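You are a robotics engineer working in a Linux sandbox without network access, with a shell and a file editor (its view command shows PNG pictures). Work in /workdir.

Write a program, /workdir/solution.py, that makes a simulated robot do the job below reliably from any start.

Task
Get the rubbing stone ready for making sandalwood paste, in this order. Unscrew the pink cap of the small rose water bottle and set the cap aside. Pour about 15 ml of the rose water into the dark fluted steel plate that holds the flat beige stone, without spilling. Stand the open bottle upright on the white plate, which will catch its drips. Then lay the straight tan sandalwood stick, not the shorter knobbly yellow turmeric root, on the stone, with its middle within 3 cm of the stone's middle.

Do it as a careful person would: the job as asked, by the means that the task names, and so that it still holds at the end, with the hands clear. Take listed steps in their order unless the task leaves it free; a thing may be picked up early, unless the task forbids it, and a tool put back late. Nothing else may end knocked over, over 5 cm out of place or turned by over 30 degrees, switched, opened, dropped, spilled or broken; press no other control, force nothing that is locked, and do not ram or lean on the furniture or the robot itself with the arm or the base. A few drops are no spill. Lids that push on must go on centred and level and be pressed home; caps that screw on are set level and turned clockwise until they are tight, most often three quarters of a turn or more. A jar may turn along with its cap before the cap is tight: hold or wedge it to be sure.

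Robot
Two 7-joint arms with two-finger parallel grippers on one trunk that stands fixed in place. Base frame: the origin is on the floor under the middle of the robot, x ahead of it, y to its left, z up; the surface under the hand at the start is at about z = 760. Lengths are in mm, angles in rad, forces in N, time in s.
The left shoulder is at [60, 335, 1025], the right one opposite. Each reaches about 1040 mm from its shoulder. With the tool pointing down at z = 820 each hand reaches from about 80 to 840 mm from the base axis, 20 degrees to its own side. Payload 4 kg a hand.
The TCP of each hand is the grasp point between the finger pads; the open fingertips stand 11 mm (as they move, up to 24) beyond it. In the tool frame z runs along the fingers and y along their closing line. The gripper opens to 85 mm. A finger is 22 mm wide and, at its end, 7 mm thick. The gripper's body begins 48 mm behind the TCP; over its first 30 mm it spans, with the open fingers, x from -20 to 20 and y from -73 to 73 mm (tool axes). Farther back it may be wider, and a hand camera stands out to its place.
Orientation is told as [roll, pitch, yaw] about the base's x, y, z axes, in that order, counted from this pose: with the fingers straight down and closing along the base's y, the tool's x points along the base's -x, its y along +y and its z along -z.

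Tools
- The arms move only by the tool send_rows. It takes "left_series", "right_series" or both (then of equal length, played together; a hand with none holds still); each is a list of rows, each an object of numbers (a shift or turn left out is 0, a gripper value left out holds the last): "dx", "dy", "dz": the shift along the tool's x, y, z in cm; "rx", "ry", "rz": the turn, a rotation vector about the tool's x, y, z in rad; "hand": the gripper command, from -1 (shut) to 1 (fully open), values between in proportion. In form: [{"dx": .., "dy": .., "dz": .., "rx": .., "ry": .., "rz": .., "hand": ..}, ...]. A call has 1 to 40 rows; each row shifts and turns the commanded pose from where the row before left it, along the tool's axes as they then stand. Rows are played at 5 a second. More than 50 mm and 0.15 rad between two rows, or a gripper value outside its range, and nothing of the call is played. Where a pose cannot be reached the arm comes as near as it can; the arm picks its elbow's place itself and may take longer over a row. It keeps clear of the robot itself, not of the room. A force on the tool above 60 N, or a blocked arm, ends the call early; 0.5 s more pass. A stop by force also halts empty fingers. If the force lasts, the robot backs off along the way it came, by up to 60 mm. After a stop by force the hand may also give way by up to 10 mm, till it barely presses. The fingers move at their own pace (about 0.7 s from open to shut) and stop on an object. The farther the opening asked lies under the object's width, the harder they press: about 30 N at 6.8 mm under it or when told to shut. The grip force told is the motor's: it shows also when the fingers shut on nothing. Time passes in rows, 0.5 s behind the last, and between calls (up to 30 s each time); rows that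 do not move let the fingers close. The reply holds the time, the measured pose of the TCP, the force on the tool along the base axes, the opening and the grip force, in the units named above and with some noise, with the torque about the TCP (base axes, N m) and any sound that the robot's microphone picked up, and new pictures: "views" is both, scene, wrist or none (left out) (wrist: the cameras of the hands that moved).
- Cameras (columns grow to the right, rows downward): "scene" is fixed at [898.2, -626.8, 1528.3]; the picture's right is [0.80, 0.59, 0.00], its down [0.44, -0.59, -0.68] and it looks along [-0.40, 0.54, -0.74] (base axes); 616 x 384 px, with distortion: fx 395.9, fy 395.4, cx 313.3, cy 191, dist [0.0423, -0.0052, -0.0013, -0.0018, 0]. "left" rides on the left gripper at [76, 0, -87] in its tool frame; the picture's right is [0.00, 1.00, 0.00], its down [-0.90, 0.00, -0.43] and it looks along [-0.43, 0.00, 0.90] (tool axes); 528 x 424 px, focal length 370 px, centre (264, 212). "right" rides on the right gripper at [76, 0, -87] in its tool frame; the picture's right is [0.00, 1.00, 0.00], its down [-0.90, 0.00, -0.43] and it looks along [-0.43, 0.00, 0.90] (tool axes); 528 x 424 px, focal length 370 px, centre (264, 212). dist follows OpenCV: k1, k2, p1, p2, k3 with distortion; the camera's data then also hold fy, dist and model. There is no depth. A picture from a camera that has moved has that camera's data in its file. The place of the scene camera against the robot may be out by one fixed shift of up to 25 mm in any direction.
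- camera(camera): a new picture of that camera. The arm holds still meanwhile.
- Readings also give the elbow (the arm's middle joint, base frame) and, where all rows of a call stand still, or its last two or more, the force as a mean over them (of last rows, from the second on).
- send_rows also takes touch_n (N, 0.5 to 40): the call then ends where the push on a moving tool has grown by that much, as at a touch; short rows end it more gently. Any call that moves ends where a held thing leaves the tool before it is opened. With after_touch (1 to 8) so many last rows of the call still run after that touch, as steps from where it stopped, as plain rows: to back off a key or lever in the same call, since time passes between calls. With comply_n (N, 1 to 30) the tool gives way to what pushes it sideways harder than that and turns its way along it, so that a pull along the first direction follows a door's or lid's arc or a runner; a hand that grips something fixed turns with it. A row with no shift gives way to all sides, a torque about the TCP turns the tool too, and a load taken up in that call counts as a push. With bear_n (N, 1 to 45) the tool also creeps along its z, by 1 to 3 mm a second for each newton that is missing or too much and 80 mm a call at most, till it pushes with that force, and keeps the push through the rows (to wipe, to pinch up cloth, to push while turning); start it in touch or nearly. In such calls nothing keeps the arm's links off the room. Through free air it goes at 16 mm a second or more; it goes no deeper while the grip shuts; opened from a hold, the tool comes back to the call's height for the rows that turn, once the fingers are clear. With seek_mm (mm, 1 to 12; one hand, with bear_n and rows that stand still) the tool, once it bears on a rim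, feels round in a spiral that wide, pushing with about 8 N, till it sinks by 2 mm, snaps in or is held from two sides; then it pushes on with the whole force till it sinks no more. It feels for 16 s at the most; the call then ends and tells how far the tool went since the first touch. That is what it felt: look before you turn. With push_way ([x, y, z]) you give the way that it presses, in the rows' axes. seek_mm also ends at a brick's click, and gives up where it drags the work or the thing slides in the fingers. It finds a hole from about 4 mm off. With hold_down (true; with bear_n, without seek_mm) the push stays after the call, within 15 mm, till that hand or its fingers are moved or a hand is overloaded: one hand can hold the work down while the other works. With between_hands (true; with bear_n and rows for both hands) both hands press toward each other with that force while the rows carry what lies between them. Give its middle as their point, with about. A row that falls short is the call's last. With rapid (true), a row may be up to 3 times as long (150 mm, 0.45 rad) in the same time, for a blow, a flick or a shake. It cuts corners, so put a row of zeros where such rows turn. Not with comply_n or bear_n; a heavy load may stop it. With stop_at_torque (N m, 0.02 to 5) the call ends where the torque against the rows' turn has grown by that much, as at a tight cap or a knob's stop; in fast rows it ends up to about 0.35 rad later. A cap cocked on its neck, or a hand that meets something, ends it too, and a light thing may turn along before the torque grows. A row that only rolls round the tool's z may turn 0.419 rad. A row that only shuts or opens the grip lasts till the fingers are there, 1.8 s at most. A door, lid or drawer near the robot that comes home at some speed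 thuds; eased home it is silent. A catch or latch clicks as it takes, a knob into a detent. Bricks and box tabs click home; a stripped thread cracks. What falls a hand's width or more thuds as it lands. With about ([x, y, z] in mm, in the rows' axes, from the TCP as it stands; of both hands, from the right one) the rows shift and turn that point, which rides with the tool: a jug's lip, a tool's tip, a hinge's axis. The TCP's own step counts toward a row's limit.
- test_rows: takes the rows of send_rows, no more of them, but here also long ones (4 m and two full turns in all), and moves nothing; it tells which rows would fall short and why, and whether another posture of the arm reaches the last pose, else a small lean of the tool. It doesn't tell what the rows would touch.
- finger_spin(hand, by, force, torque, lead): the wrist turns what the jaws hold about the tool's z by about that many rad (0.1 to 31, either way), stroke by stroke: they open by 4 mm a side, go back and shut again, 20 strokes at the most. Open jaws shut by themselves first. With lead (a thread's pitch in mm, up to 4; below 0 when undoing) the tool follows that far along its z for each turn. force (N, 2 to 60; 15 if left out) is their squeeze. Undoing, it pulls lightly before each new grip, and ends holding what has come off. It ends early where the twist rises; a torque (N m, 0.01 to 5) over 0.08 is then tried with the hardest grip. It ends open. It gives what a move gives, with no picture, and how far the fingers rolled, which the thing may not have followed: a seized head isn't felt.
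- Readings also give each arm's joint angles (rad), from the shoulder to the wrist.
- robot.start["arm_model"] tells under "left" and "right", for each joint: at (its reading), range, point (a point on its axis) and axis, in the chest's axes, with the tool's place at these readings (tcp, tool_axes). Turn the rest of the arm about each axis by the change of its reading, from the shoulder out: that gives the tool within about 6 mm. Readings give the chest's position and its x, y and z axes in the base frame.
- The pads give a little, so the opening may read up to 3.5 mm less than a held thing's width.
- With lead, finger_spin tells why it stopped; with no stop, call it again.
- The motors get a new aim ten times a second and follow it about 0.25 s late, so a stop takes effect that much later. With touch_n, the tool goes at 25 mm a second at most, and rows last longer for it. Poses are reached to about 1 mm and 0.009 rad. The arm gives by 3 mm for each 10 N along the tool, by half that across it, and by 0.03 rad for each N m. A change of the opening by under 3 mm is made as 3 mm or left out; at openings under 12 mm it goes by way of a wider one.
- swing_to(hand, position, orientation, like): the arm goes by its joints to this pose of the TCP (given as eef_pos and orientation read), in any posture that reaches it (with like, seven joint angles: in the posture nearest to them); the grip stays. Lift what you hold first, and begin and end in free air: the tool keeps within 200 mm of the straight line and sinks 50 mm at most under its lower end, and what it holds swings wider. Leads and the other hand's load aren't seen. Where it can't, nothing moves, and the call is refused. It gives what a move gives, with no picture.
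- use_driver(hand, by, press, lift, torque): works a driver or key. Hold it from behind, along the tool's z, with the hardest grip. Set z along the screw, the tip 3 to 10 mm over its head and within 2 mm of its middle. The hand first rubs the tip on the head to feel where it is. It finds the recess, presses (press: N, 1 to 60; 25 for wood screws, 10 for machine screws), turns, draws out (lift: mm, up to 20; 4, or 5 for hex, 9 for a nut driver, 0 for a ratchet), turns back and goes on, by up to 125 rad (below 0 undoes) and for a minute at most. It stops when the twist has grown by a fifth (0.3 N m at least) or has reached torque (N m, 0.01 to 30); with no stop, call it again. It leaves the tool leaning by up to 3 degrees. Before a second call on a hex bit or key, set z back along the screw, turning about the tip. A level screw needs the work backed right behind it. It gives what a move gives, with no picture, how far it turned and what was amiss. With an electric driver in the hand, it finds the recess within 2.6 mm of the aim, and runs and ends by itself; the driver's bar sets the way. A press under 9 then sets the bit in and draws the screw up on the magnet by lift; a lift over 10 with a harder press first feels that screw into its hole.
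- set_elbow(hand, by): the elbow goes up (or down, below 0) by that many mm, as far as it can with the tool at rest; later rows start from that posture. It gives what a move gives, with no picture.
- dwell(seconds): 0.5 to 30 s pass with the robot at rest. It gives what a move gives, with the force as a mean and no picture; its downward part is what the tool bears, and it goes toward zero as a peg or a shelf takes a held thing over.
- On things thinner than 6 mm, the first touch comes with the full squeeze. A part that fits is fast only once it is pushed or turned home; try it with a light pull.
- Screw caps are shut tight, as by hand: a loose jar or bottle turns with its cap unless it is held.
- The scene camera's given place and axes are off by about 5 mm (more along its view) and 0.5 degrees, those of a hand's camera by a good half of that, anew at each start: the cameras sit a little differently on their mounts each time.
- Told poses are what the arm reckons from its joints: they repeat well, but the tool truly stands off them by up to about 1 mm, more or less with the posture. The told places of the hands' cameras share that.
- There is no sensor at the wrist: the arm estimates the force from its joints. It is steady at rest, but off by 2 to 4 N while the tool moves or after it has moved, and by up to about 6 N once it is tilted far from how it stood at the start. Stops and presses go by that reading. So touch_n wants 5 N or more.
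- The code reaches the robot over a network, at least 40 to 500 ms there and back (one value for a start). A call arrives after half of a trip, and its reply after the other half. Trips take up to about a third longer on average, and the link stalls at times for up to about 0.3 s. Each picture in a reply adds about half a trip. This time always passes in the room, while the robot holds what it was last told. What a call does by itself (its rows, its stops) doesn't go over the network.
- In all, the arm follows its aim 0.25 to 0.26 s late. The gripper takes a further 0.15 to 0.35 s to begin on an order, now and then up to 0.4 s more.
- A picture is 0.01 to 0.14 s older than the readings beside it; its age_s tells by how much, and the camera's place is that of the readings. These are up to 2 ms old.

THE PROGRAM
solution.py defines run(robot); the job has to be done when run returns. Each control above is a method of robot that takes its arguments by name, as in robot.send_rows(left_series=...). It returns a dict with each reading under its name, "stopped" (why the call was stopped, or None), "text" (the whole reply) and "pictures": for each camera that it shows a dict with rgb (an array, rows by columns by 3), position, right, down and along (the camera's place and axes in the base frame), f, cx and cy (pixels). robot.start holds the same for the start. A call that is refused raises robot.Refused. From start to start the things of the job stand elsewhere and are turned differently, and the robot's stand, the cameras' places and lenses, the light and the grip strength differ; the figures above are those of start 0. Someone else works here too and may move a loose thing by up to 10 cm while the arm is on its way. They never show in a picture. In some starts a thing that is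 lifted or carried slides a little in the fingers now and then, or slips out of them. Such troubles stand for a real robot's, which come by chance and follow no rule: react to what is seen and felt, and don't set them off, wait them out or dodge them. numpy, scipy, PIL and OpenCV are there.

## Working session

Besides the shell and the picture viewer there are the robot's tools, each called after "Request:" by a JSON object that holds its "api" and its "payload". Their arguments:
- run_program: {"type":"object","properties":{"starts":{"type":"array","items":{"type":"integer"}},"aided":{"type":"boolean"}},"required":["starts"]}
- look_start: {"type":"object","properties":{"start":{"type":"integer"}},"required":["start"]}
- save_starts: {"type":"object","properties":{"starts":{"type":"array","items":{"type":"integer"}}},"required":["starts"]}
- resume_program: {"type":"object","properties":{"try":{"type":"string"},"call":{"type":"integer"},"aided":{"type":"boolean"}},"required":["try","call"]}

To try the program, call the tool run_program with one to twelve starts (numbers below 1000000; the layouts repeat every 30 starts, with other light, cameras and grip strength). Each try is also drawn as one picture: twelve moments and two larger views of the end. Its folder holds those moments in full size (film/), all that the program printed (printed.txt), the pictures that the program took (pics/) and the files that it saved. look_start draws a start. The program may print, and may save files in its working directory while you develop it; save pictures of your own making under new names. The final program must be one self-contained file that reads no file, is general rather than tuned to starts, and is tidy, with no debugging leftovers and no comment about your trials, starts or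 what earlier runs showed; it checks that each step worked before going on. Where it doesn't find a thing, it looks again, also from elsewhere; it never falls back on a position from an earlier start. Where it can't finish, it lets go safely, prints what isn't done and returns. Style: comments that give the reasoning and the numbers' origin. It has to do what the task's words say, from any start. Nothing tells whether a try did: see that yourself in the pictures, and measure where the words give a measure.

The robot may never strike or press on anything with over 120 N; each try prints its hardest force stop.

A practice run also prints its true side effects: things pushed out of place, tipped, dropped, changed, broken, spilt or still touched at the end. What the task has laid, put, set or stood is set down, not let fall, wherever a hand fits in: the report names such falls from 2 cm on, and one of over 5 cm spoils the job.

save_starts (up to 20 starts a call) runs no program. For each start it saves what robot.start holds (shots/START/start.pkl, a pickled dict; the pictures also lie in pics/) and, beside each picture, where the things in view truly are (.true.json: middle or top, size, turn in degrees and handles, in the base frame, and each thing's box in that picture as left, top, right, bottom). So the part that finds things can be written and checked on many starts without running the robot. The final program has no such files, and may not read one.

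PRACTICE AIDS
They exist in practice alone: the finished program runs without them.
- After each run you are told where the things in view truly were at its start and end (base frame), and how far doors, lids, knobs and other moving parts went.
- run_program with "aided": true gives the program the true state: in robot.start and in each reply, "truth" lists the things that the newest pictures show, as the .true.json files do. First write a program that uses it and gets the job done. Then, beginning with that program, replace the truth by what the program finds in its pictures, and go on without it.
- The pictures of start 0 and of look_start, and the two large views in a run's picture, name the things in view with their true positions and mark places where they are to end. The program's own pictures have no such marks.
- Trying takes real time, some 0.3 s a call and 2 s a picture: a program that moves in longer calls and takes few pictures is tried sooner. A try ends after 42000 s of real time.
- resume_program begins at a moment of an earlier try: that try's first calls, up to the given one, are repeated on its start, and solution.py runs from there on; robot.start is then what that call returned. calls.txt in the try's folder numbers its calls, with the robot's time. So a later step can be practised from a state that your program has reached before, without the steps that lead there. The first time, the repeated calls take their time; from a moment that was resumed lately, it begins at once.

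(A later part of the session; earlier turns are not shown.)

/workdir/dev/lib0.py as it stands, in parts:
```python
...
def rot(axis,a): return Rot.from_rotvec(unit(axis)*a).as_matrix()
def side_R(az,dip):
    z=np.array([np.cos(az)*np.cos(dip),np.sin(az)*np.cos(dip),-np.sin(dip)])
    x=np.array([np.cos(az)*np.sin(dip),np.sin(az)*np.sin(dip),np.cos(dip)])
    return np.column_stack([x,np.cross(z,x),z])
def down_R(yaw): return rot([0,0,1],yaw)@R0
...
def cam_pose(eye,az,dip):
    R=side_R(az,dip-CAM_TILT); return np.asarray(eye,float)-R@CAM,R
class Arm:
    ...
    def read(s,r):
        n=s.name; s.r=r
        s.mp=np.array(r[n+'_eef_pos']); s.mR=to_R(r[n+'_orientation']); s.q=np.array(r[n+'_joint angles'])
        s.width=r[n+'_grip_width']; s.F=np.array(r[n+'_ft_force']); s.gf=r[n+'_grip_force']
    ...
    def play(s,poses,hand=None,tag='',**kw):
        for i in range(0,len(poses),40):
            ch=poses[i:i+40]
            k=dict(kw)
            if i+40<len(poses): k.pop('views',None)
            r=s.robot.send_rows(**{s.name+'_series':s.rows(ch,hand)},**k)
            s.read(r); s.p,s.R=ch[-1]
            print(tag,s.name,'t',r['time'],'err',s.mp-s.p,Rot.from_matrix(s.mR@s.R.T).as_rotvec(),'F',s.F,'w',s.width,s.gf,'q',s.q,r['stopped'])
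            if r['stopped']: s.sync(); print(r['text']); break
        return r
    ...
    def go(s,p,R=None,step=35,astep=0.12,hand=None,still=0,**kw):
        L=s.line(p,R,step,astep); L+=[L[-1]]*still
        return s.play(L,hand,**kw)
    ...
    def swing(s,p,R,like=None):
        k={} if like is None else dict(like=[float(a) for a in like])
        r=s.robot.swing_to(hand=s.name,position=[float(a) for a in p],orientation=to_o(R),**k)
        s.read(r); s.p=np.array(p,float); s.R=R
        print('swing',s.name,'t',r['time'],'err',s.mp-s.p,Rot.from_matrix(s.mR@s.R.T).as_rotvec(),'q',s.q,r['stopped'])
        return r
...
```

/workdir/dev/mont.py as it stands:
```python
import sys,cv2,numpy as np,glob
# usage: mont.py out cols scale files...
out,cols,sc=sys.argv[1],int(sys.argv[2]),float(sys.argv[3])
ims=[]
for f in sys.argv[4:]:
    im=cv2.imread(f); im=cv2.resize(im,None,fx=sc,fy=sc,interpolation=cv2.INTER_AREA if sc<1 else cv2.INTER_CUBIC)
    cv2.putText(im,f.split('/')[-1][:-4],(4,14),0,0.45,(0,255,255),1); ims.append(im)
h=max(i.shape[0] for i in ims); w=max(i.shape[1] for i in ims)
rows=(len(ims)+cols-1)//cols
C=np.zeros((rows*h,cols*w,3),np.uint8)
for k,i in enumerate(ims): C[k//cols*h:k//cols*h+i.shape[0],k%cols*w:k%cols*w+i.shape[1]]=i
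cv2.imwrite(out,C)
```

Request:
{"api": "resume_program", "payload": {"try": "003_start0", "call": 15, "aided": true}}

```text
start 0: the program crashed; ended at 100 s after 7 calls; force stops 0; side effects: rose water is still touched; picture: runs/004_start0/film.png
truly, at the start (base frame, mm): rose water bottle middle [626.0, 113.0, 821.0], turned -29.0 degrees; fluted steel plate middle [775.0, 199.0, 771.0], turned -90.0 degrees; side plate middle [523.0, -346.0, 770.0], turned 84.0 degrees; sandalwood stick middle [845.0, 17.0, 768.0], turned 0.0 degrees; rubbing stone top [768.0, 191.0, 775.0], turned -90.0 degrees; lid middle [626.0, 113.0, 878.0], turned -29.0 degrees; face-pack spatula middle [745.0, -136.0, 764.0], turned 7.0 degrees; small steel bowl middle [745.0, -55.0, 775.0], turned -90.0 degrees; teaspoon middle [755.0, -185.0, 767.0], turned -4.0 degrees; lid middle [800.0, -270.0, 800.0], turned -90.0 degrees; little glass jar middle [800.0, -270.0, 781.0], turned -90.0 degrees; right table drawer middle [577.0, -115.0, 645.0], slid to 0.0 (shut 0.0, open 300.0); sponge middle [760.0, -430.0, 776.0]
truly, at the end (base frame, mm): rose water bottle middle [626.0, 113.0, 822.0], turned -29.0 degrees; fluted steel plate middle [775.0, 199.0, 771.0], turned -90.0 degrees; side plate middle [523.0, -346.0, 770.0], turned 84.0 degrees; sandalwood stick middle [845.0, 17.0, 768.0], turned 0.0 degrees; rubbing stone top [768.0, 191.0, 775.0], turned -90.0 degrees; rubbing stone middle [775.0, 192.0, 769.0], turned -90.0 degrees; small steel bowl middle [745.0, -55.0, 775.0], turned -90.0 degrees; face-pack spatula middle [745.0, -136.0, 764.0], turned 7.0 degrees; lid middle [479.0, 380.0, 768.0], turned -29.0 degrees; right table drawer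 middle [577.0, -115.0, 645.0], slid to 0.0 (shut 0.0, open 300.0); almond middle [695.0, 414.0, 764.0], turned -50.0 degrees; teaspoon middle [755.0, -185.0, 767.0], turned -4.0 degrees; wide steel bowl middle [745.0, 475.0, 776.0], turned -90.0 degrees; glass bowl middle [977.0, -64.0, 788.0], turned -90.0 degrees; almond middle [700.0, 561.0, 764.0], turned 30.0 degrees; lid middle [800.0, -270.0, 800.0], turned -90.0 degrees
truly, parts that move: right table drawer slides from 0 (shut) to 300 (open) mm: 0 at the start, 0 to 0 on the way, 0 at the end; left table drawer slides from 0 (shut) to 300 (open) mm: 0 at the start, 0 to 0 on the way, 0 at the end
 left t 88.9 err [-0.3  0.2  0.4] [ 0.002 -0.001  0.001] F [ 0.3  0.1 -0.5] w 26.5 29.9 q [ 0.572  0.799  0.499  0.965 -0.354  1.449 -2.782] None
 left t 92.5 err [-0.9 -0.9 -0.1] [-0.003 -0.001  0.001] F [ 0.7 -1.2  0.7] w 26.5 29.8 q [-0.002  0.433  0.166  1.819 -0.093  0.897 -0.838] None
 left t 93.9 err [-1.2 -0.2  0.2] [-0.001 -0.002  0.005] F [-0.2 -0.9  0. ] w 26.5 29.7 q [-0.028  0.614  0.136  1.927 -0.141  0.609 -0.796] None
 left t 95.3 err [-1.   0.1 -0.2] [-0.002  0.001  0.005] F [0.6 0.2 0.2] w 26.5 30.3 q [-0.031  0.646  0.131  1.932 -0.148  0.572 -0.791] None
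 left t 96.7 err [-0.9  0.   0.1] [-0.002  0.001  0.005] F [0.6 0.3 0.3] w 51.5 0.1 q [-0.031  0.646  0.131  1.932 -0.148  0.572 -0.791] None
 left t 99.0 err [-1.1 -0.1 -0.1] [-0.001 -0.002  0.003] F [ 1.6 -0.2 -0.5] w 51.5 0.1 q [ 0.028  0.276  0.202  1.524 -0.058  1.347 -0.873] None
Traceback (most recent call last):
  File "solution.py", line 70, in run
    L.swing(p+[0,60,0],Rl,[0,1.0,0,1.9,1.3,-1.3,0]); L.go(p,Rl)
    ~~~~~~~^^^^^^^^^^^^^^^^^^^^^^^^^^^^^^^^^^^^^^^^
  File "solution.py", line 54, in swing
    r=s.robot.swing_to(hand=s.name,position=[float(a) for a in p],orientation=to_o(R),**k)
Refused: it found no way there; nothing moved
```

```bash
cd /workdir && python3 - <<'EOF'
s=open('dev/e3.py').read()
s=s.replace("""    L.swing(p+[0,60,0],Rl,[0,1.0,0,1.9,1.3,-1.3,0]); L.go(p,Rl)""","""    L.go([560,330,1030],down_R(rad(-120)))
    L.swing(*cam_pose([566,350,1050],rad(-75),rad(35)),[0,1.0,0,1.9,1.3,-1.3,0]); L.go(p,Rl)""")
open('dev/e3.py','w').write(s)
EOF
cat dev/lib0.py dev/e3.py > solution.py
```

```text
(no output)
```

Request:
{"api": "resume_program", "payload": {"try": "003_start0", "call": 15}}

```text
start 0: the program ran to its end; ended at 169 s after 33 calls; force stops 0; side effects: rose water is still touched; picture: runs/005_start0/film.png
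truly, at the start (base frame, mm): rose water bottle middle [626.0, 113.0, 821.0], turned -29.0 degrees; fluted steel plate middle [775.0, 199.0, 771.0], turned -90.0 degrees; side plate middle [523.0, -346.0, 770.0], turned 84.0 degrees; sandalwood stick middle [845.0, 17.0, 768.0], turned 0.0 degrees; rubbing stone top [768.0, 191.0, 775.0], turned -90.0 degrees; lid middle [626.0, 113.0, 878.0], turned -29.0 degrees; face-pack spatula middle [745.0, -136.0, 764.0], turned 7.0 degrees; small steel bowl middle [745.0, -55.0, 775.0], turned -90.0 degrees; teaspoon middle [755.0, -185.0, 767.0], turned -4.0 degrees; lid middle [800.0, -270.0, 800.0], turned -90.0 degrees; little glass jar middle [800.0, -270.0, 781.0], turned -90.0 degrees; right table drawer middle [577.0, -115.0, 645.0], slid to 0.0 (shut 0.0, open 300.0); sponge middle [760.0, -430.0, 776.0]
truly, at the end (base frame, mm): rose water bottle middle [559.0, 38.0, 908.0], turned -9.0 degrees; fluted steel plate middle [775.0, 199.0, 771.0], turned -90.0 degrees; side plate middle [523.0, -346.0, 770.0], turned 84.0 degrees; sandalwood stick middle [845.0, 17.0, 768.0], turned 0.0 degrees; rubbing stone top [768.0, 191.0, 775.0], turned -90.0 degrees; small steel bowl middle [745.0, -55.0, 775.0], turned -90.0 degrees; face-pack spatula middle [745.0, -136.0, 764.0], turned 7.0 degrees; rubbing stone middle [775.0, 192.0, 769.0], turned -90.0 degrees; teaspoon middle [755.0, -185.0, 767.0], turned -4.0 degrees; lid middle [479.0, 380.0, 768.0], turned -29.0 degrees; almond middle [695.0, 414.0, 764.0], turned -50.0 degrees; lid middle [800.0, -270.0, 800.0], turned -90.0 degrees; little glass jar middle [800.0, -270.0, 781.0], turned -90.0 degrees; glass bowl middle [977.0, -64.0, 788.0], turned -90.0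 degrees
truly, parts that move: right table drawer slides from 0 (shut) to 300 (open) mm: 0 at the start, 0 to 0 on the way, 0 at the end; dial turns from 0 (shut) to 355 (open) degrees: 0 at the start, 0 to 0 on the way, 0 at the end
roll 50.0 tilt 49.2 right t 129.9 err [-0.256 -0.052  1.331] [ 0.005 -0.001  0.001] F [ 0.2 -0.7  0.2] w 41.6 29.2 q [ 0.356  1.311 -0.459  1.314  0.41  -0.737 -0.663] None
roll 60.0 tilt 59.0 right t 133.5 err [-1.015 -0.474  0.185] [-0.001 -0.006  0.005] F [ 1.  -0.4  1.2] w 41.6 30.7 q [ 0.333  1.34  -0.529  1.311  0.403 -0.724 -0.752] None
roll 65.0 tilt 63.9 right t 136.2 err [-1.362 -0.504  0.699] [ 0.007 -0.006  0.005] F [ 0.8 -0.3  0.8] w 41.6 30.0 q [ 0.323  1.356 -0.562  1.307  0.4   -0.724 -0.808] None
roll 70.0 tilt 68.8 right t 138.9 err [-1.803 -0.854  0.892] [ 0.001 -0.004  0.003] F [ 0.4 -0.3  1.5] w 41.6 30.2 q [ 0.314  1.367 -0.595  1.307  0.387 -0.714 -0.85 ] None
roll 74.0 tilt 72.7 right t 141.4 err [-1.765 -1.141  0.921] [ 0.006 -0.003 -0.002] F [0.6 0.4 2. ] w 41.6 30.1 q [ 0.304  1.368 -0.627  1.312  0.368 -0.709 -0.883] None
roll 78.0 tilt 76.6 right t 143.9 err [-1.29  -0.93   0.458] [ 0.007 -0.003  0.001] F [0.1 0.9 0.6] w 41.6 29.6 q [ 0.291  1.374 -0.66   1.311  0.367 -0.695 -0.922] None
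roll 80.0 tilt 78.5 right t 145.9 err [-1.7   -1.348  1.098] [ 0.003 -0.004 -0.   ] F [0.6 0.8 0.9] w 41.6 29.8 q [ 0.288  1.372 -0.672  1.314  0.356 -0.688 -0.935] None
roll 82.0 tilt 80.5 right t 148.1 err [-1.177 -0.714  0.424] [ 0.003 -0.005 -0.002] F [-0.3 -1.6  1.1] w 41.6 29.9 q [ 0.284  1.374 -0.686  1.312  0.347 -0.684 -0.951] None
roll 84.0 tilt 82.4 right t 150.1 err [-1.519 -1.127  0.539] [ 0.002 -0.005  0.003] F [ 0.3 -1.3  1.2] w 41.6 30.2 q [ 0.274  1.375 -0.703  1.312  0.353 -0.672 -0.972] None
roll 86.0 tilt 84.4 right t 152.2 err [-1.428 -1.187  0.744] [ 0.003 -0.004  0.001] F [-0.2  0.2  1.5] w 41.6 30.0 q [ 0.271  1.375 -0.719  1.316  0.342 -0.668 -0.988] None
roll 88.0 tilt 86.3 right t 154.4 err [-1.302 -0.794  0.244] [ 0.002 -0.005 -0.002] F [0.  0.  0.6] w 41.6 30.2 q [ 0.267  1.377 -0.731  1.314  0.33  -0.667 -1.002] None
roll 0.0 tilt 0.0 right t 159.7 err [-1.7 -0.8  0.6] [ 0.006  0.001 -0.001] F [ 0.5 -0.8  0.7] w 41.6 30.1 q [ 0.438  1.173 -0.124  1.311  0.536 -0.757 -0.223] None
 right t 163.2 err [-1.8 -1.6 -0.6] [ 0.001 -0.003  0.002] F [ 1.9 -0.6  0.9] w 41.6 29.3 q [ 0.101  1.03  -0.07   1.819  1.335 -1.262 -0.272] None
 right t 166.2 err [-1.6 -2.4 -1. ] [ 0.004 -0.003  0.004] F [ 1.1 -1.8  0. ] w 41.6 29.9 q [ 0.087  0.745 -0.063  1.712  1.606 -1.323 -0.696] None
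 right t 169.1 err [-1.7 -2.  -0.6] [ 0.003 -0.003 -0.   ] F [ 1.2 -0.8  1.5] w 41.6 30.1 q [ 0.098  1.005 -0.077  1.826  1.339 -1.253 -0.288] None
```

```bash
cd /workdir && ls runs/005_start0/pics/*.png | xargs -n1 basename | tr '\n' ' '; python3 dev/mont.py view/a.png 4 0.72 $(ls runs/005_start0/pics/*right.png | grep -v '/000_' | tail -14)  $(ls runs/005_start0/pics/*left.png | grep -v '/000_' | tail -2)
```

```text
040_left.png 041_right.png 045_right.png 046_right.png 046_scene.png 047_right.png 047_scene.png 048_right.png 048_scene.png 049_right.png 049_scene.png 050_right.png 050_scene.png 051_right.png 051_scene.png 052_right.png 052_scene.png 053_right.png 053_scene.png 054_right.png 054_scene.png 055_right.png 055_scene.png 056_right.png 056_scene.png 059_left.png 060_right.png 
```

View /workdir/view/a.png

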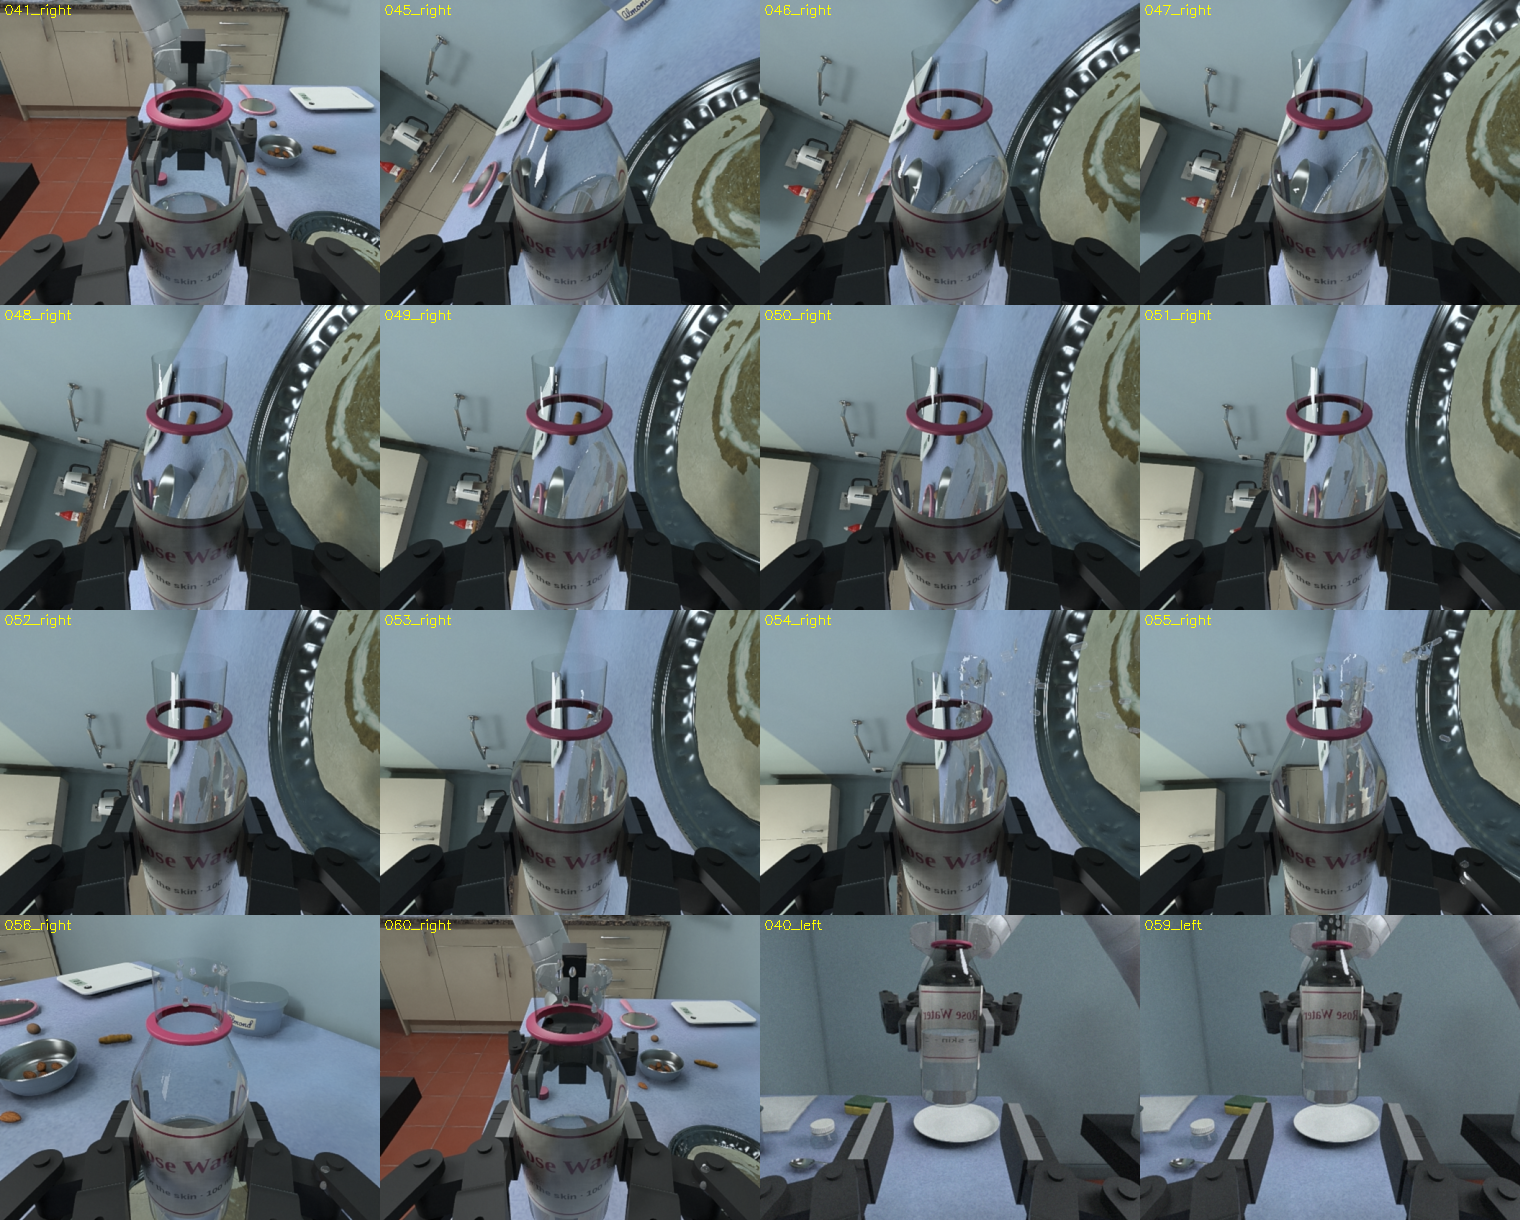

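```bash
cd /workdir && python3 -c "
import cv2,numpy as np
P='runs/005_start0/pics/'
z=lambda im,s:cv2.resize(im,None,fx=s,fy=s,interpolation=cv2.INTER_CUBIC)
top=np.hstack([z(cv2.imread(P+f'{n:03d}_right.png')[40:330,170:528],1.4) for n in (53,54,55)])
L=[z(cv2.imread(P+f'{n:03d}_left.png')[0:280,200:330],2) for n in (40,59)]
Rr=[z(cv2.imread(P+f'{n:03d}_right.png')[50:330,170:360],2) for n in (41,60)]
bot=np.hstack(L+Rr)
W=max(top.shape[1],bot.shape[1])
pad=lambda a:np.pad(a,((0,0),(0,W-a.shape[1]),(0,0)))
cv2.imwrite('view/a.png',np.vstack([pad(top),pad(bot)]))
"
```

```text
(no output)
```

View /workdir/view/a.png

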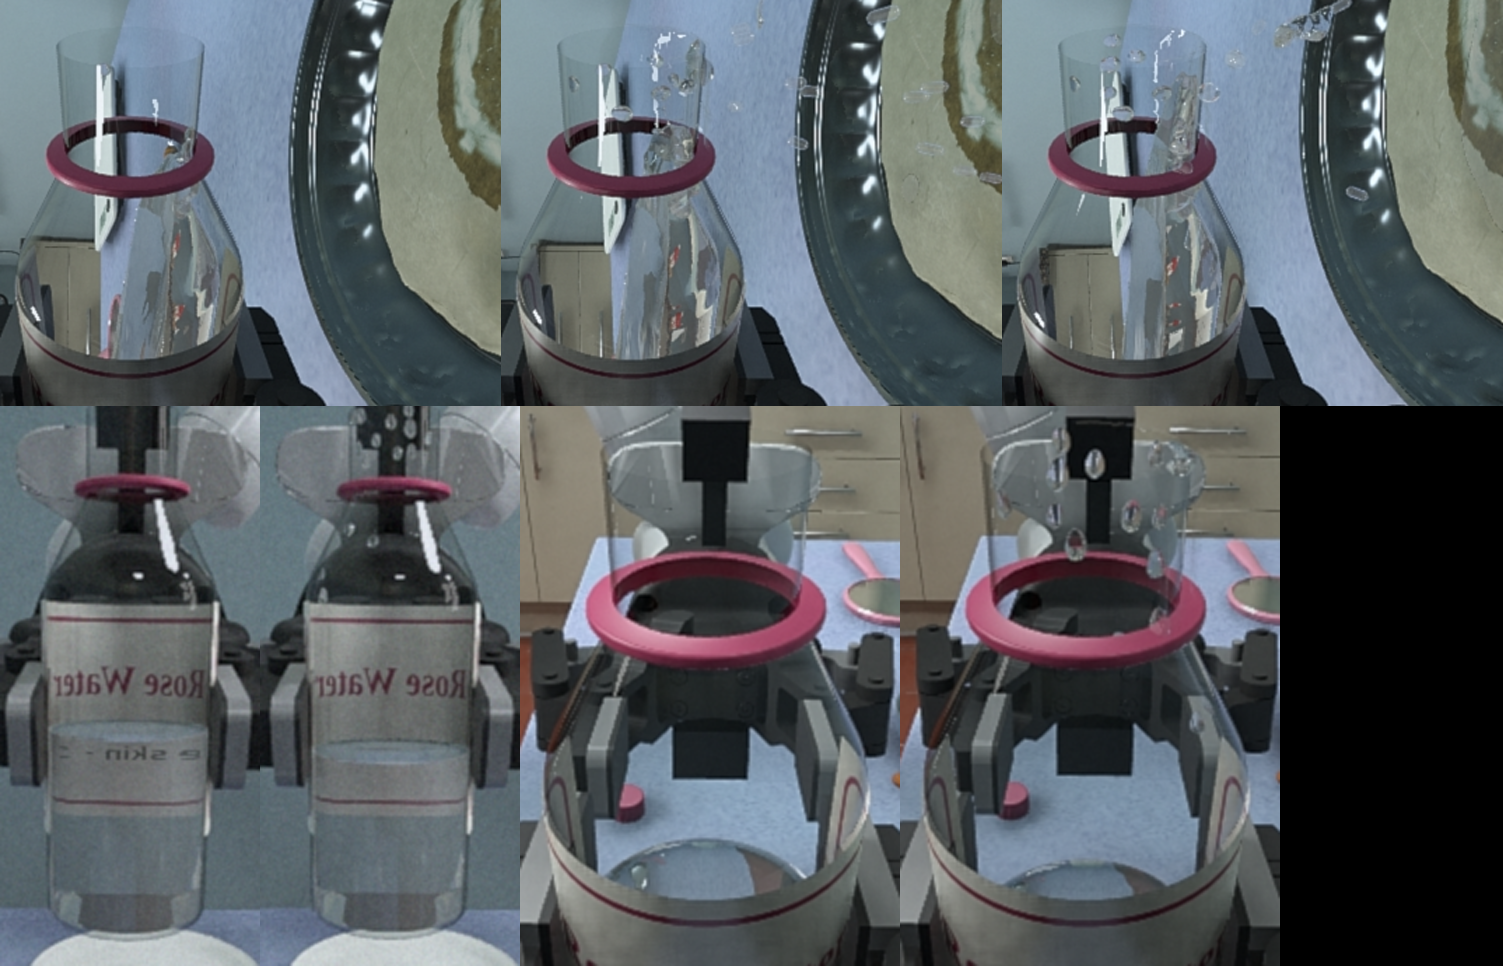

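```bash
cd /workdir && cat > dev/e4.py <<'EOF'
import pickle
def run(robot):
    L=Arm(robot,'left'); H=Arm(robot,'right'); log=[]
    def rec(tag,A,cam=None):
        r=robot.camera(camera=cam or A.name); H.read(r)
        log.append(dict(tag=tag,pic=r['pictures'][cam or A.name],p=H.mp,R=H.mR,q=H.q,t=r['time']))
    dip=rad(10)
    H.go([540,40,1040],side_R(rad(90),dip),step=25)
    L.go(*cam_pose([540,190,1035],rad(-90),rad(8)),still=2)
    def station(tag):
        H.go([560,40,H.p[2]],side_R(rad(80),dip),step=25)
        H.go([540,40,1040],side_R(rad(90),dip),step=25,still=6)
        rec(('L',tag),L)
        for d in (10,35,55):
            H.go([540,0,900],side_R(rad(90),rad(d)),step=25,astep=0.08,still=6); rec(('R',tag,d),H)
        H.go([560,40,900],side_R(rad(80),dip),step=25,astep=0.08)
    station(0)
    az=rad(50); Ru=side_R(az,dip); m=Ru.T@(UP*71)
    mouth=np.array([768,195,828.])
    def pose(t):
        a=np.arccos((np.cos(t)-np.sin(dip)**2)/np.cos(dip)**2)
        R=Ru@rot([0,0,1],a); z=mouth[2]+120*max(0,1-abs(t)/rad(78))
        return np.array([mouth[0],mouth[1],z])-R@m,R
    cur=0
    def roll(a,step,still=0,**kw):
        nonlocal cur
        n=max(1,int(np.ceil(abs(a-cur)/step)))
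        P=[pose(rad(cur+(a-cur)*k/n)) for k in range(1,n+1)]; cur=a
        return H.play(P+[P[-1]]*still,tag='tilt %.1f'%a,**kw)
    for t in (83,85,87,89,91):
        H.go(*pose(0),step=25)
        roll(70,5); roll(t,1,2)
        for k in range(3):
            rec(('P',t,k),H); robot.dwell(seconds=3)
        rec(('P',t,3),H)
        roll(70,3); roll(0,5)
        station(t)
    L.go(*cam_pose([700,330,1050],rad(-60),rad(55)))
    H.go([500,-150,950])
    L.go(*cam_pose([720,270,960],rad(-55),rad(62)),still=2); rec(('plate',),L)
    pickle.dump(log,open('log.pkl','wb'))
EOF
cat dev/lib0.py dev/e4.py > solution.py; cat runs/005_start0/calls.txt | sed -n '20,32p'
```

```text
20 96.7 s send_rows
21 99.2 s send_rows
22 100.6 s send_rows
23 110.7 s swing_to
24 112.5 s send_rows
25 114.5 s send_rows
26 116.1 s send_rows
27 119.2 s send_rows
28 119.5 s camera
29 119.9 s camera
30 122.0 s send_rows
31 125.8 s send_rows
32 129.9 s send_rows
```

Request:
{"api": "resume_program", "payload": {"try": "005_start0", "call": 29}}

```text
start 0: the program crashed; ended at 127 s after 5 calls; force stops 0; side effects: rose water is still touched; picture: runs/006_start0/film.png
truly, at the start (base frame, mm): rose water bottle middle [626.0, 113.0, 821.0], turned -29.0 degrees; fluted steel plate middle [775.0, 199.0, 771.0], turned -90.0 degrees; side plate middle [523.0, -346.0, 770.0], turned 84.0 degrees; sandalwood stick middle [845.0, 17.0, 768.0], turned 0.0 degrees; rubbing stone top [768.0, 191.0, 775.0], turned -90.0 degrees; lid middle [626.0, 113.0, 878.0], turned -29.0 degrees; face-pack spatula middle [745.0, -136.0, 764.0], turned 7.0 degrees; small steel bowl middle [745.0, -55.0, 775.0], turned -90.0 degrees; teaspoon middle [755.0, -185.0, 767.0], turned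 -4.0 degrees; lid middle [800.0, -270.0, 800.0], turned -90.0 degrees; little glass jar middle [800.0, -270.0, 781.0], turned -90.0 degrees; right table drawer middle [577.0, -115.0, 645.0], slid to 0.0 (shut 0.0, open 300.0); sponge middle [760.0, -430.0, 776.0]
truly, at the end (base frame, mm): rose water bottle middle [541.0, 39.0, 1049.0], turned 1.0 degrees; fluted steel plate middle [775.0, 199.0, 771.0], turned -90.0 degrees; side plate middle [523.0, -346.0, 770.0], turned 84.0 degrees; sandalwood stick middle [845.0, 17.0, 768.0], turned 0.0 degrees; rubbing stone top [768.0, 191.0, 775.0], turned -90.0 degrees; small steel bowl middle [745.0, -55.0, 775.0], turned -90.0 degrees; rubbing stone middle [775.0, 192.0, 769.0], turned -90.0 degrees; face-pack spatula middle [745.0, -136.0, 764.0], turned 7.0 degrees; teaspoon middle [755.0, -185.0, 767.0], turned -4.0 degrees; almond middle [695.0, 414.0, 764.0], turned -50.0 degrees
truly, parts that move: right table drawer slides from 0 (shut) to 300 (open) mm: 0 at the start, 0 to 0 on the way, 0 at the end
 right t 121.0 err [ 0.  -0.1  0.4] [-0.    -0.    -0.001] F [ 0.1 -1.4 -0.7] w 41.6 29.9 q [ 0.093  0.742 -0.063  1.707  1.604 -1.314 -0.707] None
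 left t 122.7 err [-0.6    0.301 -0.819] [ 0.003 -0.004 -0.   ] F [-0.5  2.4  1.1] w 51.5 0.1 q [-0.234  1.173 -0.199  1.667  1.677 -1.731 -0.335] None
 right t 123.9 err [0.1 0.4 0. ] [0.002 0.002 0.003] F [ 0.2 -1.7  1.2] w 41.6 30.3 q [ 0.105  0.698 -0.072  1.817  1.428 -1.201 -0.625] None
 right t 126.3 err [ 0.5 -0.2  0.3] [-0.     0.002  0.006] F [ 1.2 -1.2  1.5] w 41.6 30.0 q [ 0.086  0.745 -0.072  1.698  1.614 -1.314 -0.716] None
Traceback (most recent call last):
  File "solution.py", line 79, in run
    station(0)
    ~~~~~~~^^^
  File "solution.py", line 75, in station
    rec(('L',tag),L)
    ~~~^^^^^^^^^^^^^
  File "solution.py", line 67, in rec
    r=robot.camera(camera=cam or A.name); H.read(r)
                                          ~~~~~~^^^
  File "solution.py", line 22, in read
    s.mp=np.array(r[n+'_eef_pos']); s.mR=to_R(r[n+'_orientation']); s.q=np.array(r[n+'_joint angles'])
                  ~^^^^^^^^^^^^^^
KeyError: 'right_eef_pos'
```

```bash
cd /workdir && sed -i 's/r=robot.camera(camera=cam or A.name); H.read(r)/r=robot.camera(camera=cam or A.name); print(r.keys(), r["text"][:200]) if not log else 0/; s/t=r\[.time.\]))/t=r.get("time")))/' dev/e4.py && cat dev/lib0.py dev/e4.py > solution.py
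```

```text
(no output)
```

Request:
{"api": "resume_program", "payload": {"try": "005_start0", "call": 29}}

```text
start 0: the program crashed; ended at 141 s after 12 calls; force stops 0; side effects: rose water is still touched; picture: runs/007_start0/film.png
truly, at the start (base frame, mm): rose water bottle middle [626.0, 113.0, 821.0], turned -29.0 degrees; fluted steel plate middle [775.0, 199.0, 771.0], turned -90.0 degrees; side plate middle [523.0, -346.0, 770.0], turned 84.0 degrees; sandalwood stick middle [845.0, 17.0, 768.0], turned 0.0 degrees; rubbing stone top [768.0, 191.0, 775.0], turned -90.0 degrees; lid middle [626.0, 113.0, 878.0], turned -29.0 degrees; face-pack spatula middle [745.0, -136.0, 764.0], turned 7.0 degrees; small steel bowl middle [745.0, -55.0, 775.0], turned -90.0 degrees; teaspoon middle [755.0, -185.0, 767.0], turned -4.0 degrees; lid middle [800.0, -270.0, 800.0], turned -90.0 degrees; little glass jar middle [800.0, -270.0, 781.0], turned -90.0 degrees; right table drawer middle [577.0, -115.0, 645.0], slid to 0.0 (shut 0.0, open 300.0); sponge middle [760.0, -430.0, 776.0]
truly, at the end (base frame, mm): rose water bottle middle [560.0, 40.0, 909.0], turned -9.0 degrees; fluted steel plate middle [775.0, 199.0, 771.0], turned -90.0 degrees; side plate middle [523.0, -346.0, 770.0], turned 84.0 degrees; sandalwood stick middle [845.0, 17.0, 768.0], turned 0.0 degrees; rubbing stone top [768.0, 191.0, 775.0], turned -90.0 degrees; small steel bowl middle [745.0, -55.0, 775.0], turned -90.0 degrees; face-pack spatula middle [745.0, -136.0, 764.0], turned 7.0 degrees; rubbing stone middle [775.0, 192.0, 769.0], turned -90.0 degrees; teaspoon middle [755.0, -185.0, 767.0], turned -4.0 degrees; lid middle [479.0, 380.0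, 768.0], turned -29.0 degrees; lid middle [800.0, -270.0, 800.0], turned -90.0 degrees; little glass jar middle [800.0, -270.0, 781.0], turned -90.0 degrees; almond middle [695.0, 414.0, 764.0], turned -50.0 degrees; glass bowl middle [977.0, -64.0, 788.0], turned -90.0 degrees
truly, parts that move: right table drawer slides from 0 (shut) to 300 (open) mm: 0 at the start, 0 to 0 on the way, 0 at the end
232  1.173 -0.199  1.66   1.681 -1.733 -0.342] None
 right t 123.9 err [0.1 0.4 0.2] [0.002 0.002 0.   ] F [ 0.7 -1.7  1. ] w 41.6 29.9 q [ 0.105  0.696 -0.072  1.82   1.424 -1.197 -0.623] None
 right t 126.3 err [-0.2  0.1  0.4] [-0.001  0.002  0.002] F [ 1.2 -1.5  1.4] w 41.6 30.0 q [ 0.087  0.742 -0.072  1.703  1.611 -1.311 -0.714] None
dict_keys(['stopped', 'text', 'taken', 'pictures']) taken
 right t 129.9 err [-0.3  0.4  0.3] [-0.001  0.002  0.002] F [ 1.7 -1.8  0.8] w 41.6 29.9 q [ 0.023  1.025 -0.044  1.719  1.614 -1.358 -0.408] None
 right t 133.5 err [0.2 0.  0.6] [0.    0.001 0.   ] F [ 1.  -1.5 -0.2] w 41.6 30.1 q [ 0.241  0.771  0.133  1.712  1.812 -1.087 -0.775] None
 right t 137.0 err [-0.5  0.1  0.2] [ 0.    -0.002  0.001] F [ 0.4 -1.6 -1.5] w 41.6 29.6 q [ 0.496  0.679  0.304  1.6    2.143 -0.981 -1.211] None
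 right t 140.5 err [-0.4  0.3  0.3] [0.    0.002 0.001] F [ 0.9 -1.3  1.4] w 41.6 29.7 q [ 0.098  1.004 -0.082  1.82   1.342 -1.243 -0.3  ] None
solution.py:83: RuntimeWarning: invalid value encountered in arccos
  a=np.arccos((np.cos(t)-np.sin(dip)**2)/np.cos(dip)**2)
  r = _umath_linalg.det(a, signature=signature)
Traceback (most recent call last):
  File "solution.py", line 93, in run
    H.go(*pose(0),step=25)
    ~~~~^^^^^^^^^^^^^^^^^^
  File "solution.py", line 49, in go
    L=s.line(p,R,step,astep); L+=[L[-1]]*still
  File "solution.py", line 45, in line
    w=Rot.from_matrix(R@s.R.T).as_rotvec()
      ~~~~~~~~~~~~~~~^^^^^^^^^
  File "scipy/spatial/transform/_rotation.pyx", line 1159, in scipy.spatial.transform._rotation.Rotation.from_matrix
numpy.linalg.LinAlgError: SVD did not converge
```

```bash
cd /workdir && sed -i 's|a=np.arccos((np.cos(t)-np.sin(dip)\*\*2)/np.cos(dip)\*\*2)|a=np.arccos(min(1,(np.cos(t)-np.sin(dip)**2)/np.cos(dip)**2))|' dev/e4.py && sed -i "s/^            print(tag,s.name,'t'/            if tag or r['stopped'] or np.linalg.norm(s.mp-s.p)>3: print(tag,s.name,'t'/" dev/lib0.py && cat dev/lib0.py dev/e4.py > solution.py
```

```text
(no output)
```

Request:
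{"api": "resume_program", "payload": {"try": "005_start0", "call": 29}}

```text
start 0: the program ran to its end; ended at 408 s after 126 calls; force stops 0; side effects: spilled 5 ml or g; plate was pushed out of place; rose water is still touched; something was spilt; picture: runs/008_start0/film.png
truly, at the start (base frame, mm): rose water bottle middle [626.0, 113.0, 821.0], turned -29.0 degrees; fluted steel plate middle [775.0, 199.0, 771.0], turned -90.0 degrees; side plate middle [523.0, -346.0, 770.0], turned 84.0 degrees; sandalwood stick middle [845.0, 17.0, 768.0], turned 0.0 degrees; rubbing stone top [768.0, 191.0, 775.0], turned -90.0 degrees; lid middle [626.0, 113.0, 878.0], turned -29.0 degrees; face-pack spatula middle [745.0, -136.0, 764.0], turned 7.0 degrees; small steel bowl middle [745.0, -55.0, 775.0], turned -90.0 degrees; teaspoon middle [755.0, -185.0, 767.0], turned -4.0 degrees; lid middle [800.0, -270.0, 800.0], turned -90.0 degrees; little glass jar middle [800.0, -270.0, 781.0], turned -90.0 degrees; right table drawer middle [577.0, -115.0, 645.0], slid to 0.0 (shut 0.0, open 300.0); sponge middle [760.0, -430.0, 776.0]
truly, at the end (base frame, mm): rose water bottle middle [501.0, -147.0, 962.0], turned -9.0 degrees; fluted steel plate middle [799.0, 146.0, 771.0], turned -125.0 degrees; side plate middle [523.0, -346.0, 770.0], turned 84.0 degrees; sandalwood stick middle [845.0, 17.0, 768.0], turned 0.0 degrees; rubbing stone top [777.0, 147.0, 775.0], turned -123.0 degrees; rubbing stone middle [784.0, 144.0, 769.0], turned -123.0 degrees; almond middle [695.0, 414.0, 764.0], turned -50.0 degrees; wide steel bowl middle [745.0, 475.0, 776.0], turned -90.0 degrees; turmeric root middle [865.0, 500.0, 767.0], turned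 -25.0 degrees; lid middle [479.0, 380.0, 768.0], turned -29.0 degrees; face-pack spatula middle [745.0, -136.0, 764.0], turned 7.0 degrees; small steel bowl middle [745.0, -55.0, 775.0], turned -90.0 degrees; teaspoon middle [755.0, -185.0, 767.0], turned -4.0 degrees; lid middle [800.0, -270.0, 800.0], turned -90.0 degrees; little glass jar middle [800.0, -270.0, 781.0], turned -90.0 degrees; nutmeg middle [770.0, 620.0, 769.0], turned -70.0 degrees
truly, parts that move: right table drawer slides from 0 (shut) to 300 (open) mm: 0 at the start, 0 to 0 on the way, 0 at the end; dial turns from 0 (shut) to 355 (open) degrees: 0 at the start, 0 to 0 on the way, 0 at the end
 [-0.005  0.003 -0.   ] F [0.2 0.7 1.6] w 41.6 30.0 q [ 0.356  1.401 -0.565  1.241  0.377 -0.698 -0.895] None
tilt 0.0 right t 327.1 err [-0.5  3.4  0.9] [-0.002  0.004 -0.001] F [0.4 0.7 1.5] w 41.6 30.2 q [ 0.475  1.206 -0.093  1.255  0.52  -0.737 -0.246] None
 right t 330.2 err [-1.   2.5  1.5] [-0.001  0.006  0.001] F [ 0.8 -1.5  0.8] w 41.6 29.9 q [ 0.134  1.051 -0.035  1.806  1.312 -1.283 -0.276] None
 right t 333.6 err [0.2 2.9 1. ] [-0.     0.005 -0.002] F [ 0.6 -1.9  1.1] w 41.6 29.2 q [ 0.138  0.738 -0.002  1.705  1.58  -1.347 -0.716] None
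 right t 337.2 err [0.  2.6 2. ] [0.001 0.005 0.   ] F [ 1.6 -0.8  1.7] w 41.6 29.5 q [ 0.054  1.019 -0.003  1.723  1.59  -1.386 -0.414] None
 right t 344.3 err [0.1 2.9 2. ] [0.    0.004 0.002] F [ 0.2 -1.5 -0.6] w 41.6 29.7 q [ 0.522  0.686  0.34   1.59   2.126 -1.005 -1.215] None
tilt 70.0 right t 355.3 err [-0.677  1.432  1.276] [-0.003 -0.003  0.002] F [-0.4 -0.5  2.5] w 41.6 29.6 q [ 0.354  1.403 -0.564  1.241  0.387 -0.703 -0.902] None
tilt 91.0 right t 360.7 err [-0.489  1.952  1.661] [-0.002 -0.     0.005] F [ 0.8 -0.2  0.9] w 41.6 29.9 q [ 0.293  1.436 -0.733  1.234  0.368 -0.639 -1.103] None
tilt 70.0 right t 376.1 err [-0.077  2.832  1.576] [-0.001 -0.     0.002] F [0.5 0.7 1.8] w 41.6 29.4 q [ 0.353  1.407 -0.572  1.236  0.389 -0.696 -0.899] None
tilt 0.0 right t 380.5 err [-0.3  2.9  0.7] [-0.     0.005 -0.002] F [-0.8  0.1  2. ] w 41.6 29.6 q [ 0.482  1.206 -0.075  1.255  0.52  -0.744 -0.262] None
 right t 383.5 err [-0.6  2.6  2.4] [-0.003  0.002  0.002] F [0.8 0.2 1. ] w 41.6 30.2 q [ 0.148  1.045 -0.016  1.806  1.311 -1.295 -0.283] None
 right t 386.9 err [1.1 3.4 1.1] [-0.001  0.003 -0.   ] F [ 1.3 -1.4 -0.3] w 41.6 30.2 q [ 0.134  0.738 -0.007  1.7    1.585 -1.342 -0.719] None
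 right t 390.6 err [-0.2  2.9  1.7] [-0.001  0.003  0.001] F [ 1.1 -0.8  2.3] w 41.6 30.2 q [ 0.066  1.018  0.016  1.721  1.583 -1.398 -0.412] None
 right t 394.2 err [0.3 3.  2.4] [-0.004 -0.001 -0.002] F [ 0.1 -0.8  0.3] w 41.6 29.5 q [ 0.291  0.77   0.199  1.71   1.785 -1.121 -0.775] None
 right t 397.7 err [0.4 2.9 1.9] [-0.005  0.004  0.001] F [-0.3 -0.8 -0.1] w 41.6 29.5 q [ 0.538  0.688  0.367  1.587  2.119 -1.016 -1.215] None
 right t 401.1 err [0.6 2.5 2. ] [-0.005  0.001  0.002] F [ 1.  -2.1  0.2] w 41.6 29.7 q [ 0.145  0.993 -0.021  1.819  1.318 -1.281 -0.319] None
 right t 405.8 err [0.5 3.4 3. ] [-0.005  0.     0.   ] F [ 1.8 -1.3  0.7] w 41.6 29.5 q [-0.188  0.833  0.15   2.009  1.702 -1.539 -0.29 ] None
```

```bash
cd /workdir && grep -n "^tilt" runs/008_start0/printed.txt | cut -c1-130 | head -12; ls runs/008_start0; python3 -c "
import pickle,cv2,numpy as np
log=pickle.load(open('runs/008_start0/log.pkl','rb'))
def lab(e,sl=np.s_[:,:],s=1):
    im=cv2.resize(e['pic']['rgb'][sl][:,:,::-1],None,fx=s,fy=s,interpolation=cv2.INTER_CUBIC if s>=1 else cv2.INTER_AREA).copy(); cv2.putText(im,str(e['tag']),(3,12),0,0.4,(0,255,255),1); return im
P=[lab(e,np.s_[:,150:],0.7) for e in log if e['tag'][0]=='P' and e['tag'][2] in (0,1,3)]
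rows=[np.hstack(P[k::3]) for k in range(3)]
cv2.imwrite('view/a.png',np.vstack(rows))
cv2.imwrite('view/b.png',lab(log[-1],s=1.6))
"
```

```text
2:tilt 70.0 right t 147.2 err [ 1.223 -1.268  6.576] [-0.011  0.004 -0.002] F [ 1.5 -3.   7.4] w 41.6 30.3 q [ 0.337  1.396 -0.593
3:tilt 83.0 right t 151.0 err [ 1.756 -0.865  6.553] [-0.011  0.001  0.003] F [0.3 0.1 8.2] w 41.6 30.3 q [ 0.302  1.428 -0.696  1
4:tilt 70.0 right t 166.0 err [-3.677  6.732 10.976] [-0.004  0.013 -0.003] F [-2.9  3.3 11.3] w 41.6 29.4 q [ 0.351  1.389 -0.6  
5:tilt 0.0 right t 169.6 err [-1.2  1.4 -0.3] [-0.006  0.004  0.002] F [-0.7  0.3  0.6] w 41.6 30.1 q [ 0.456  1.206 -0.124  1.258
6:tilt 70.0 right t 197.0 err [-0.777 -0.168 -0.824] [-0.003  0.001  0.003] F [-0.6  1.   2.8] w 41.6 30.0 q [ 0.339  1.414 -0.593
7:tilt 85.0 right t 201.2 err [-1.076  0.879  0.088] [0.    0.005 0.002] F [0.4 0.3 0.1] w 41.6 29.9 q [ 0.3    1.445 -0.712  1.23
8:tilt 70.0 right t 216.4 err [-1.277  0.932 -0.324] [ 0.     0.005 -0.   ] F [ 0.1 -0.1  0.5] w 41.6 30.2 q [ 0.339  1.415 -0.599
9:tilt 0.0 right t 220.0 err [-0.4  1.3  0.3] [0.001 0.005 0.001] F [0.2 0.  1.4] w 41.6 30.0 q [ 0.466  1.208 -0.099  1.258  0.52
10:tilt 70.0 right t 249.0 err [-1.277  1.632  0.676] [-0.002 -0.     0.002] F [-0.2 -1.5  1.8] w 41.6 30.0 q [ 0.347  1.41  -0.58
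11:tilt 87.0 right t 253.6 err [-1.377  1.779  0.416] [-0.002  0.003  0.002] F [-0.6 -0.7  2. ] w 41.6 29.7 q [ 0.3    1.442 -0.72
12:tilt 70.0 right t 269.0 err [-1.277  1.732  1.276] [-0.004  0.004 -0.003] F [ 0.2 -0.3  0.9] w 41.6 29.9 q [ 0.346  1.407 -0.59
13:tilt 0.0 right t 273.3 err [0.2 1.1 0.5] [-0.004  0.003  0.002] F [ 1.  -0.7  1.1] w 41.6 29.8 q [ 0.468  1.206 -0.098  1.257  
calls.txt
film
film.png
log.pkl
pics
printed.txt
solution.py
```

View /workdir/view/a.png

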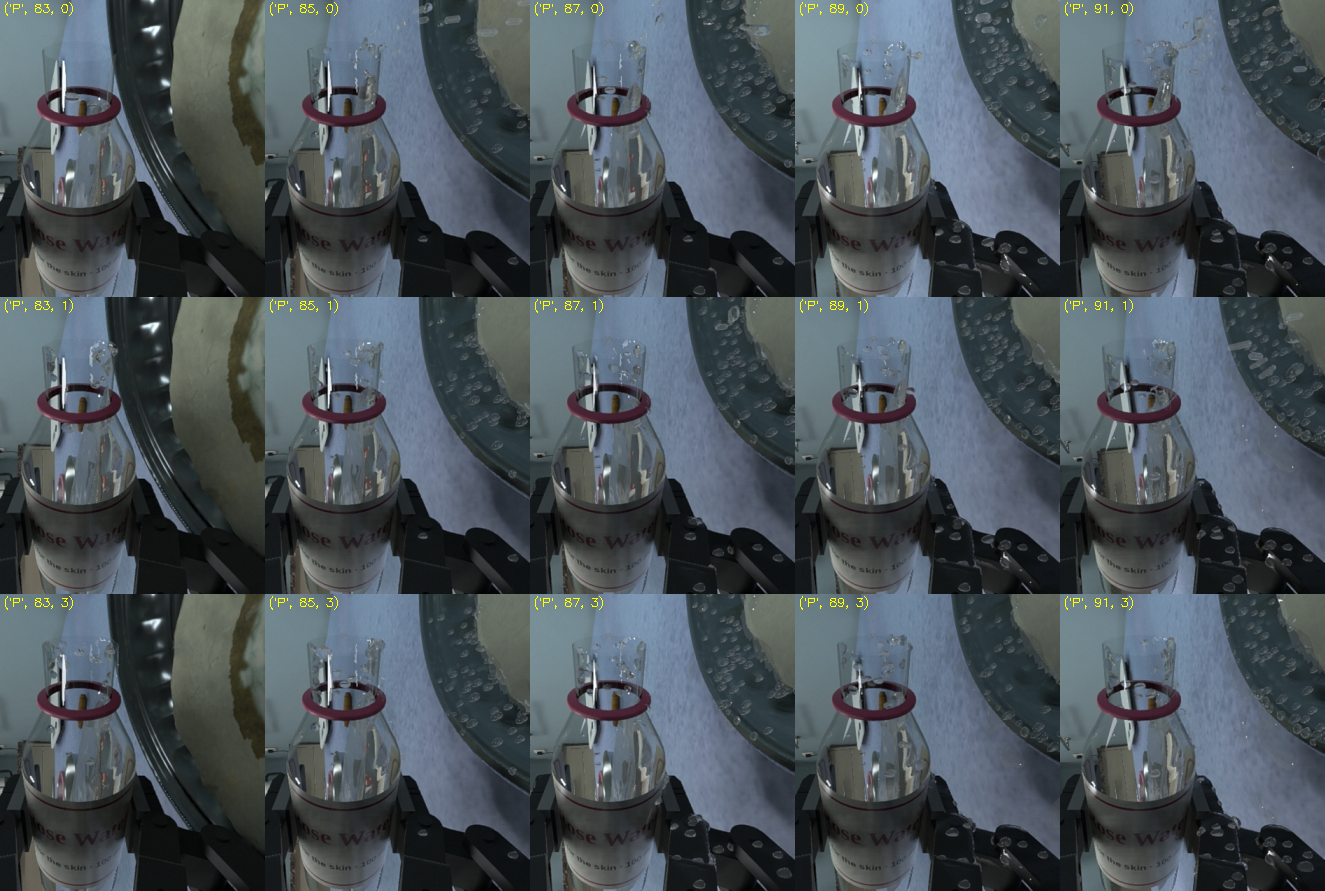

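View /workdir/view/b.png

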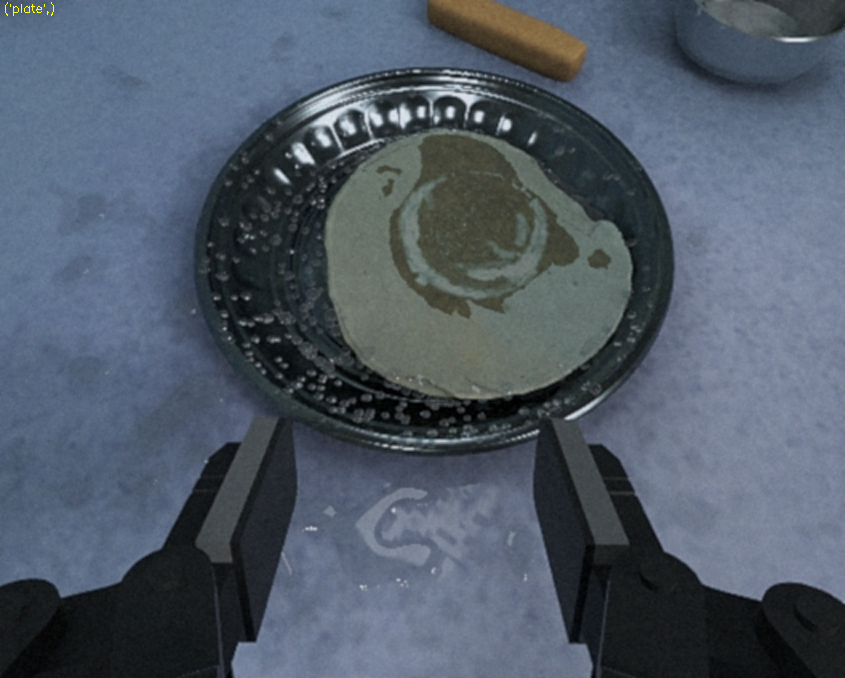

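```bash
cd /workdir && python3 -c "
import pickle,cv2,numpy as np
log=pickle.load(open('runs/008_start0/log.pkl','rb'))
def lab(e,sl=np.s_[:,:],s=1):
    im=cv2.resize(e['pic']['rgb'][sl][:,:,::-1],None,fx=s,fy=s,interpolation=cv2.INTER_CUBIC if s>=1 else cv2.INTER_AREA).copy(); cv2.putText(im,str(e['tag']),(3,12),0,0.4,(0,255,255),1); return im
rows=[np.hstack([lab(e,np.s_[10:300,174:354],1.3) for e in log if e['tag'][0]=='L'])]
for d in (10,35,55): rows.append(np.hstack([lab(e,np.s_[130:310,174:354],1.3) for e in log if e['tag'][0]=='R' and e['tag'][2]==d]))
cv2.imwrite('view/a.png',np.vstack(rows))
"
```

```text
(no output)
```

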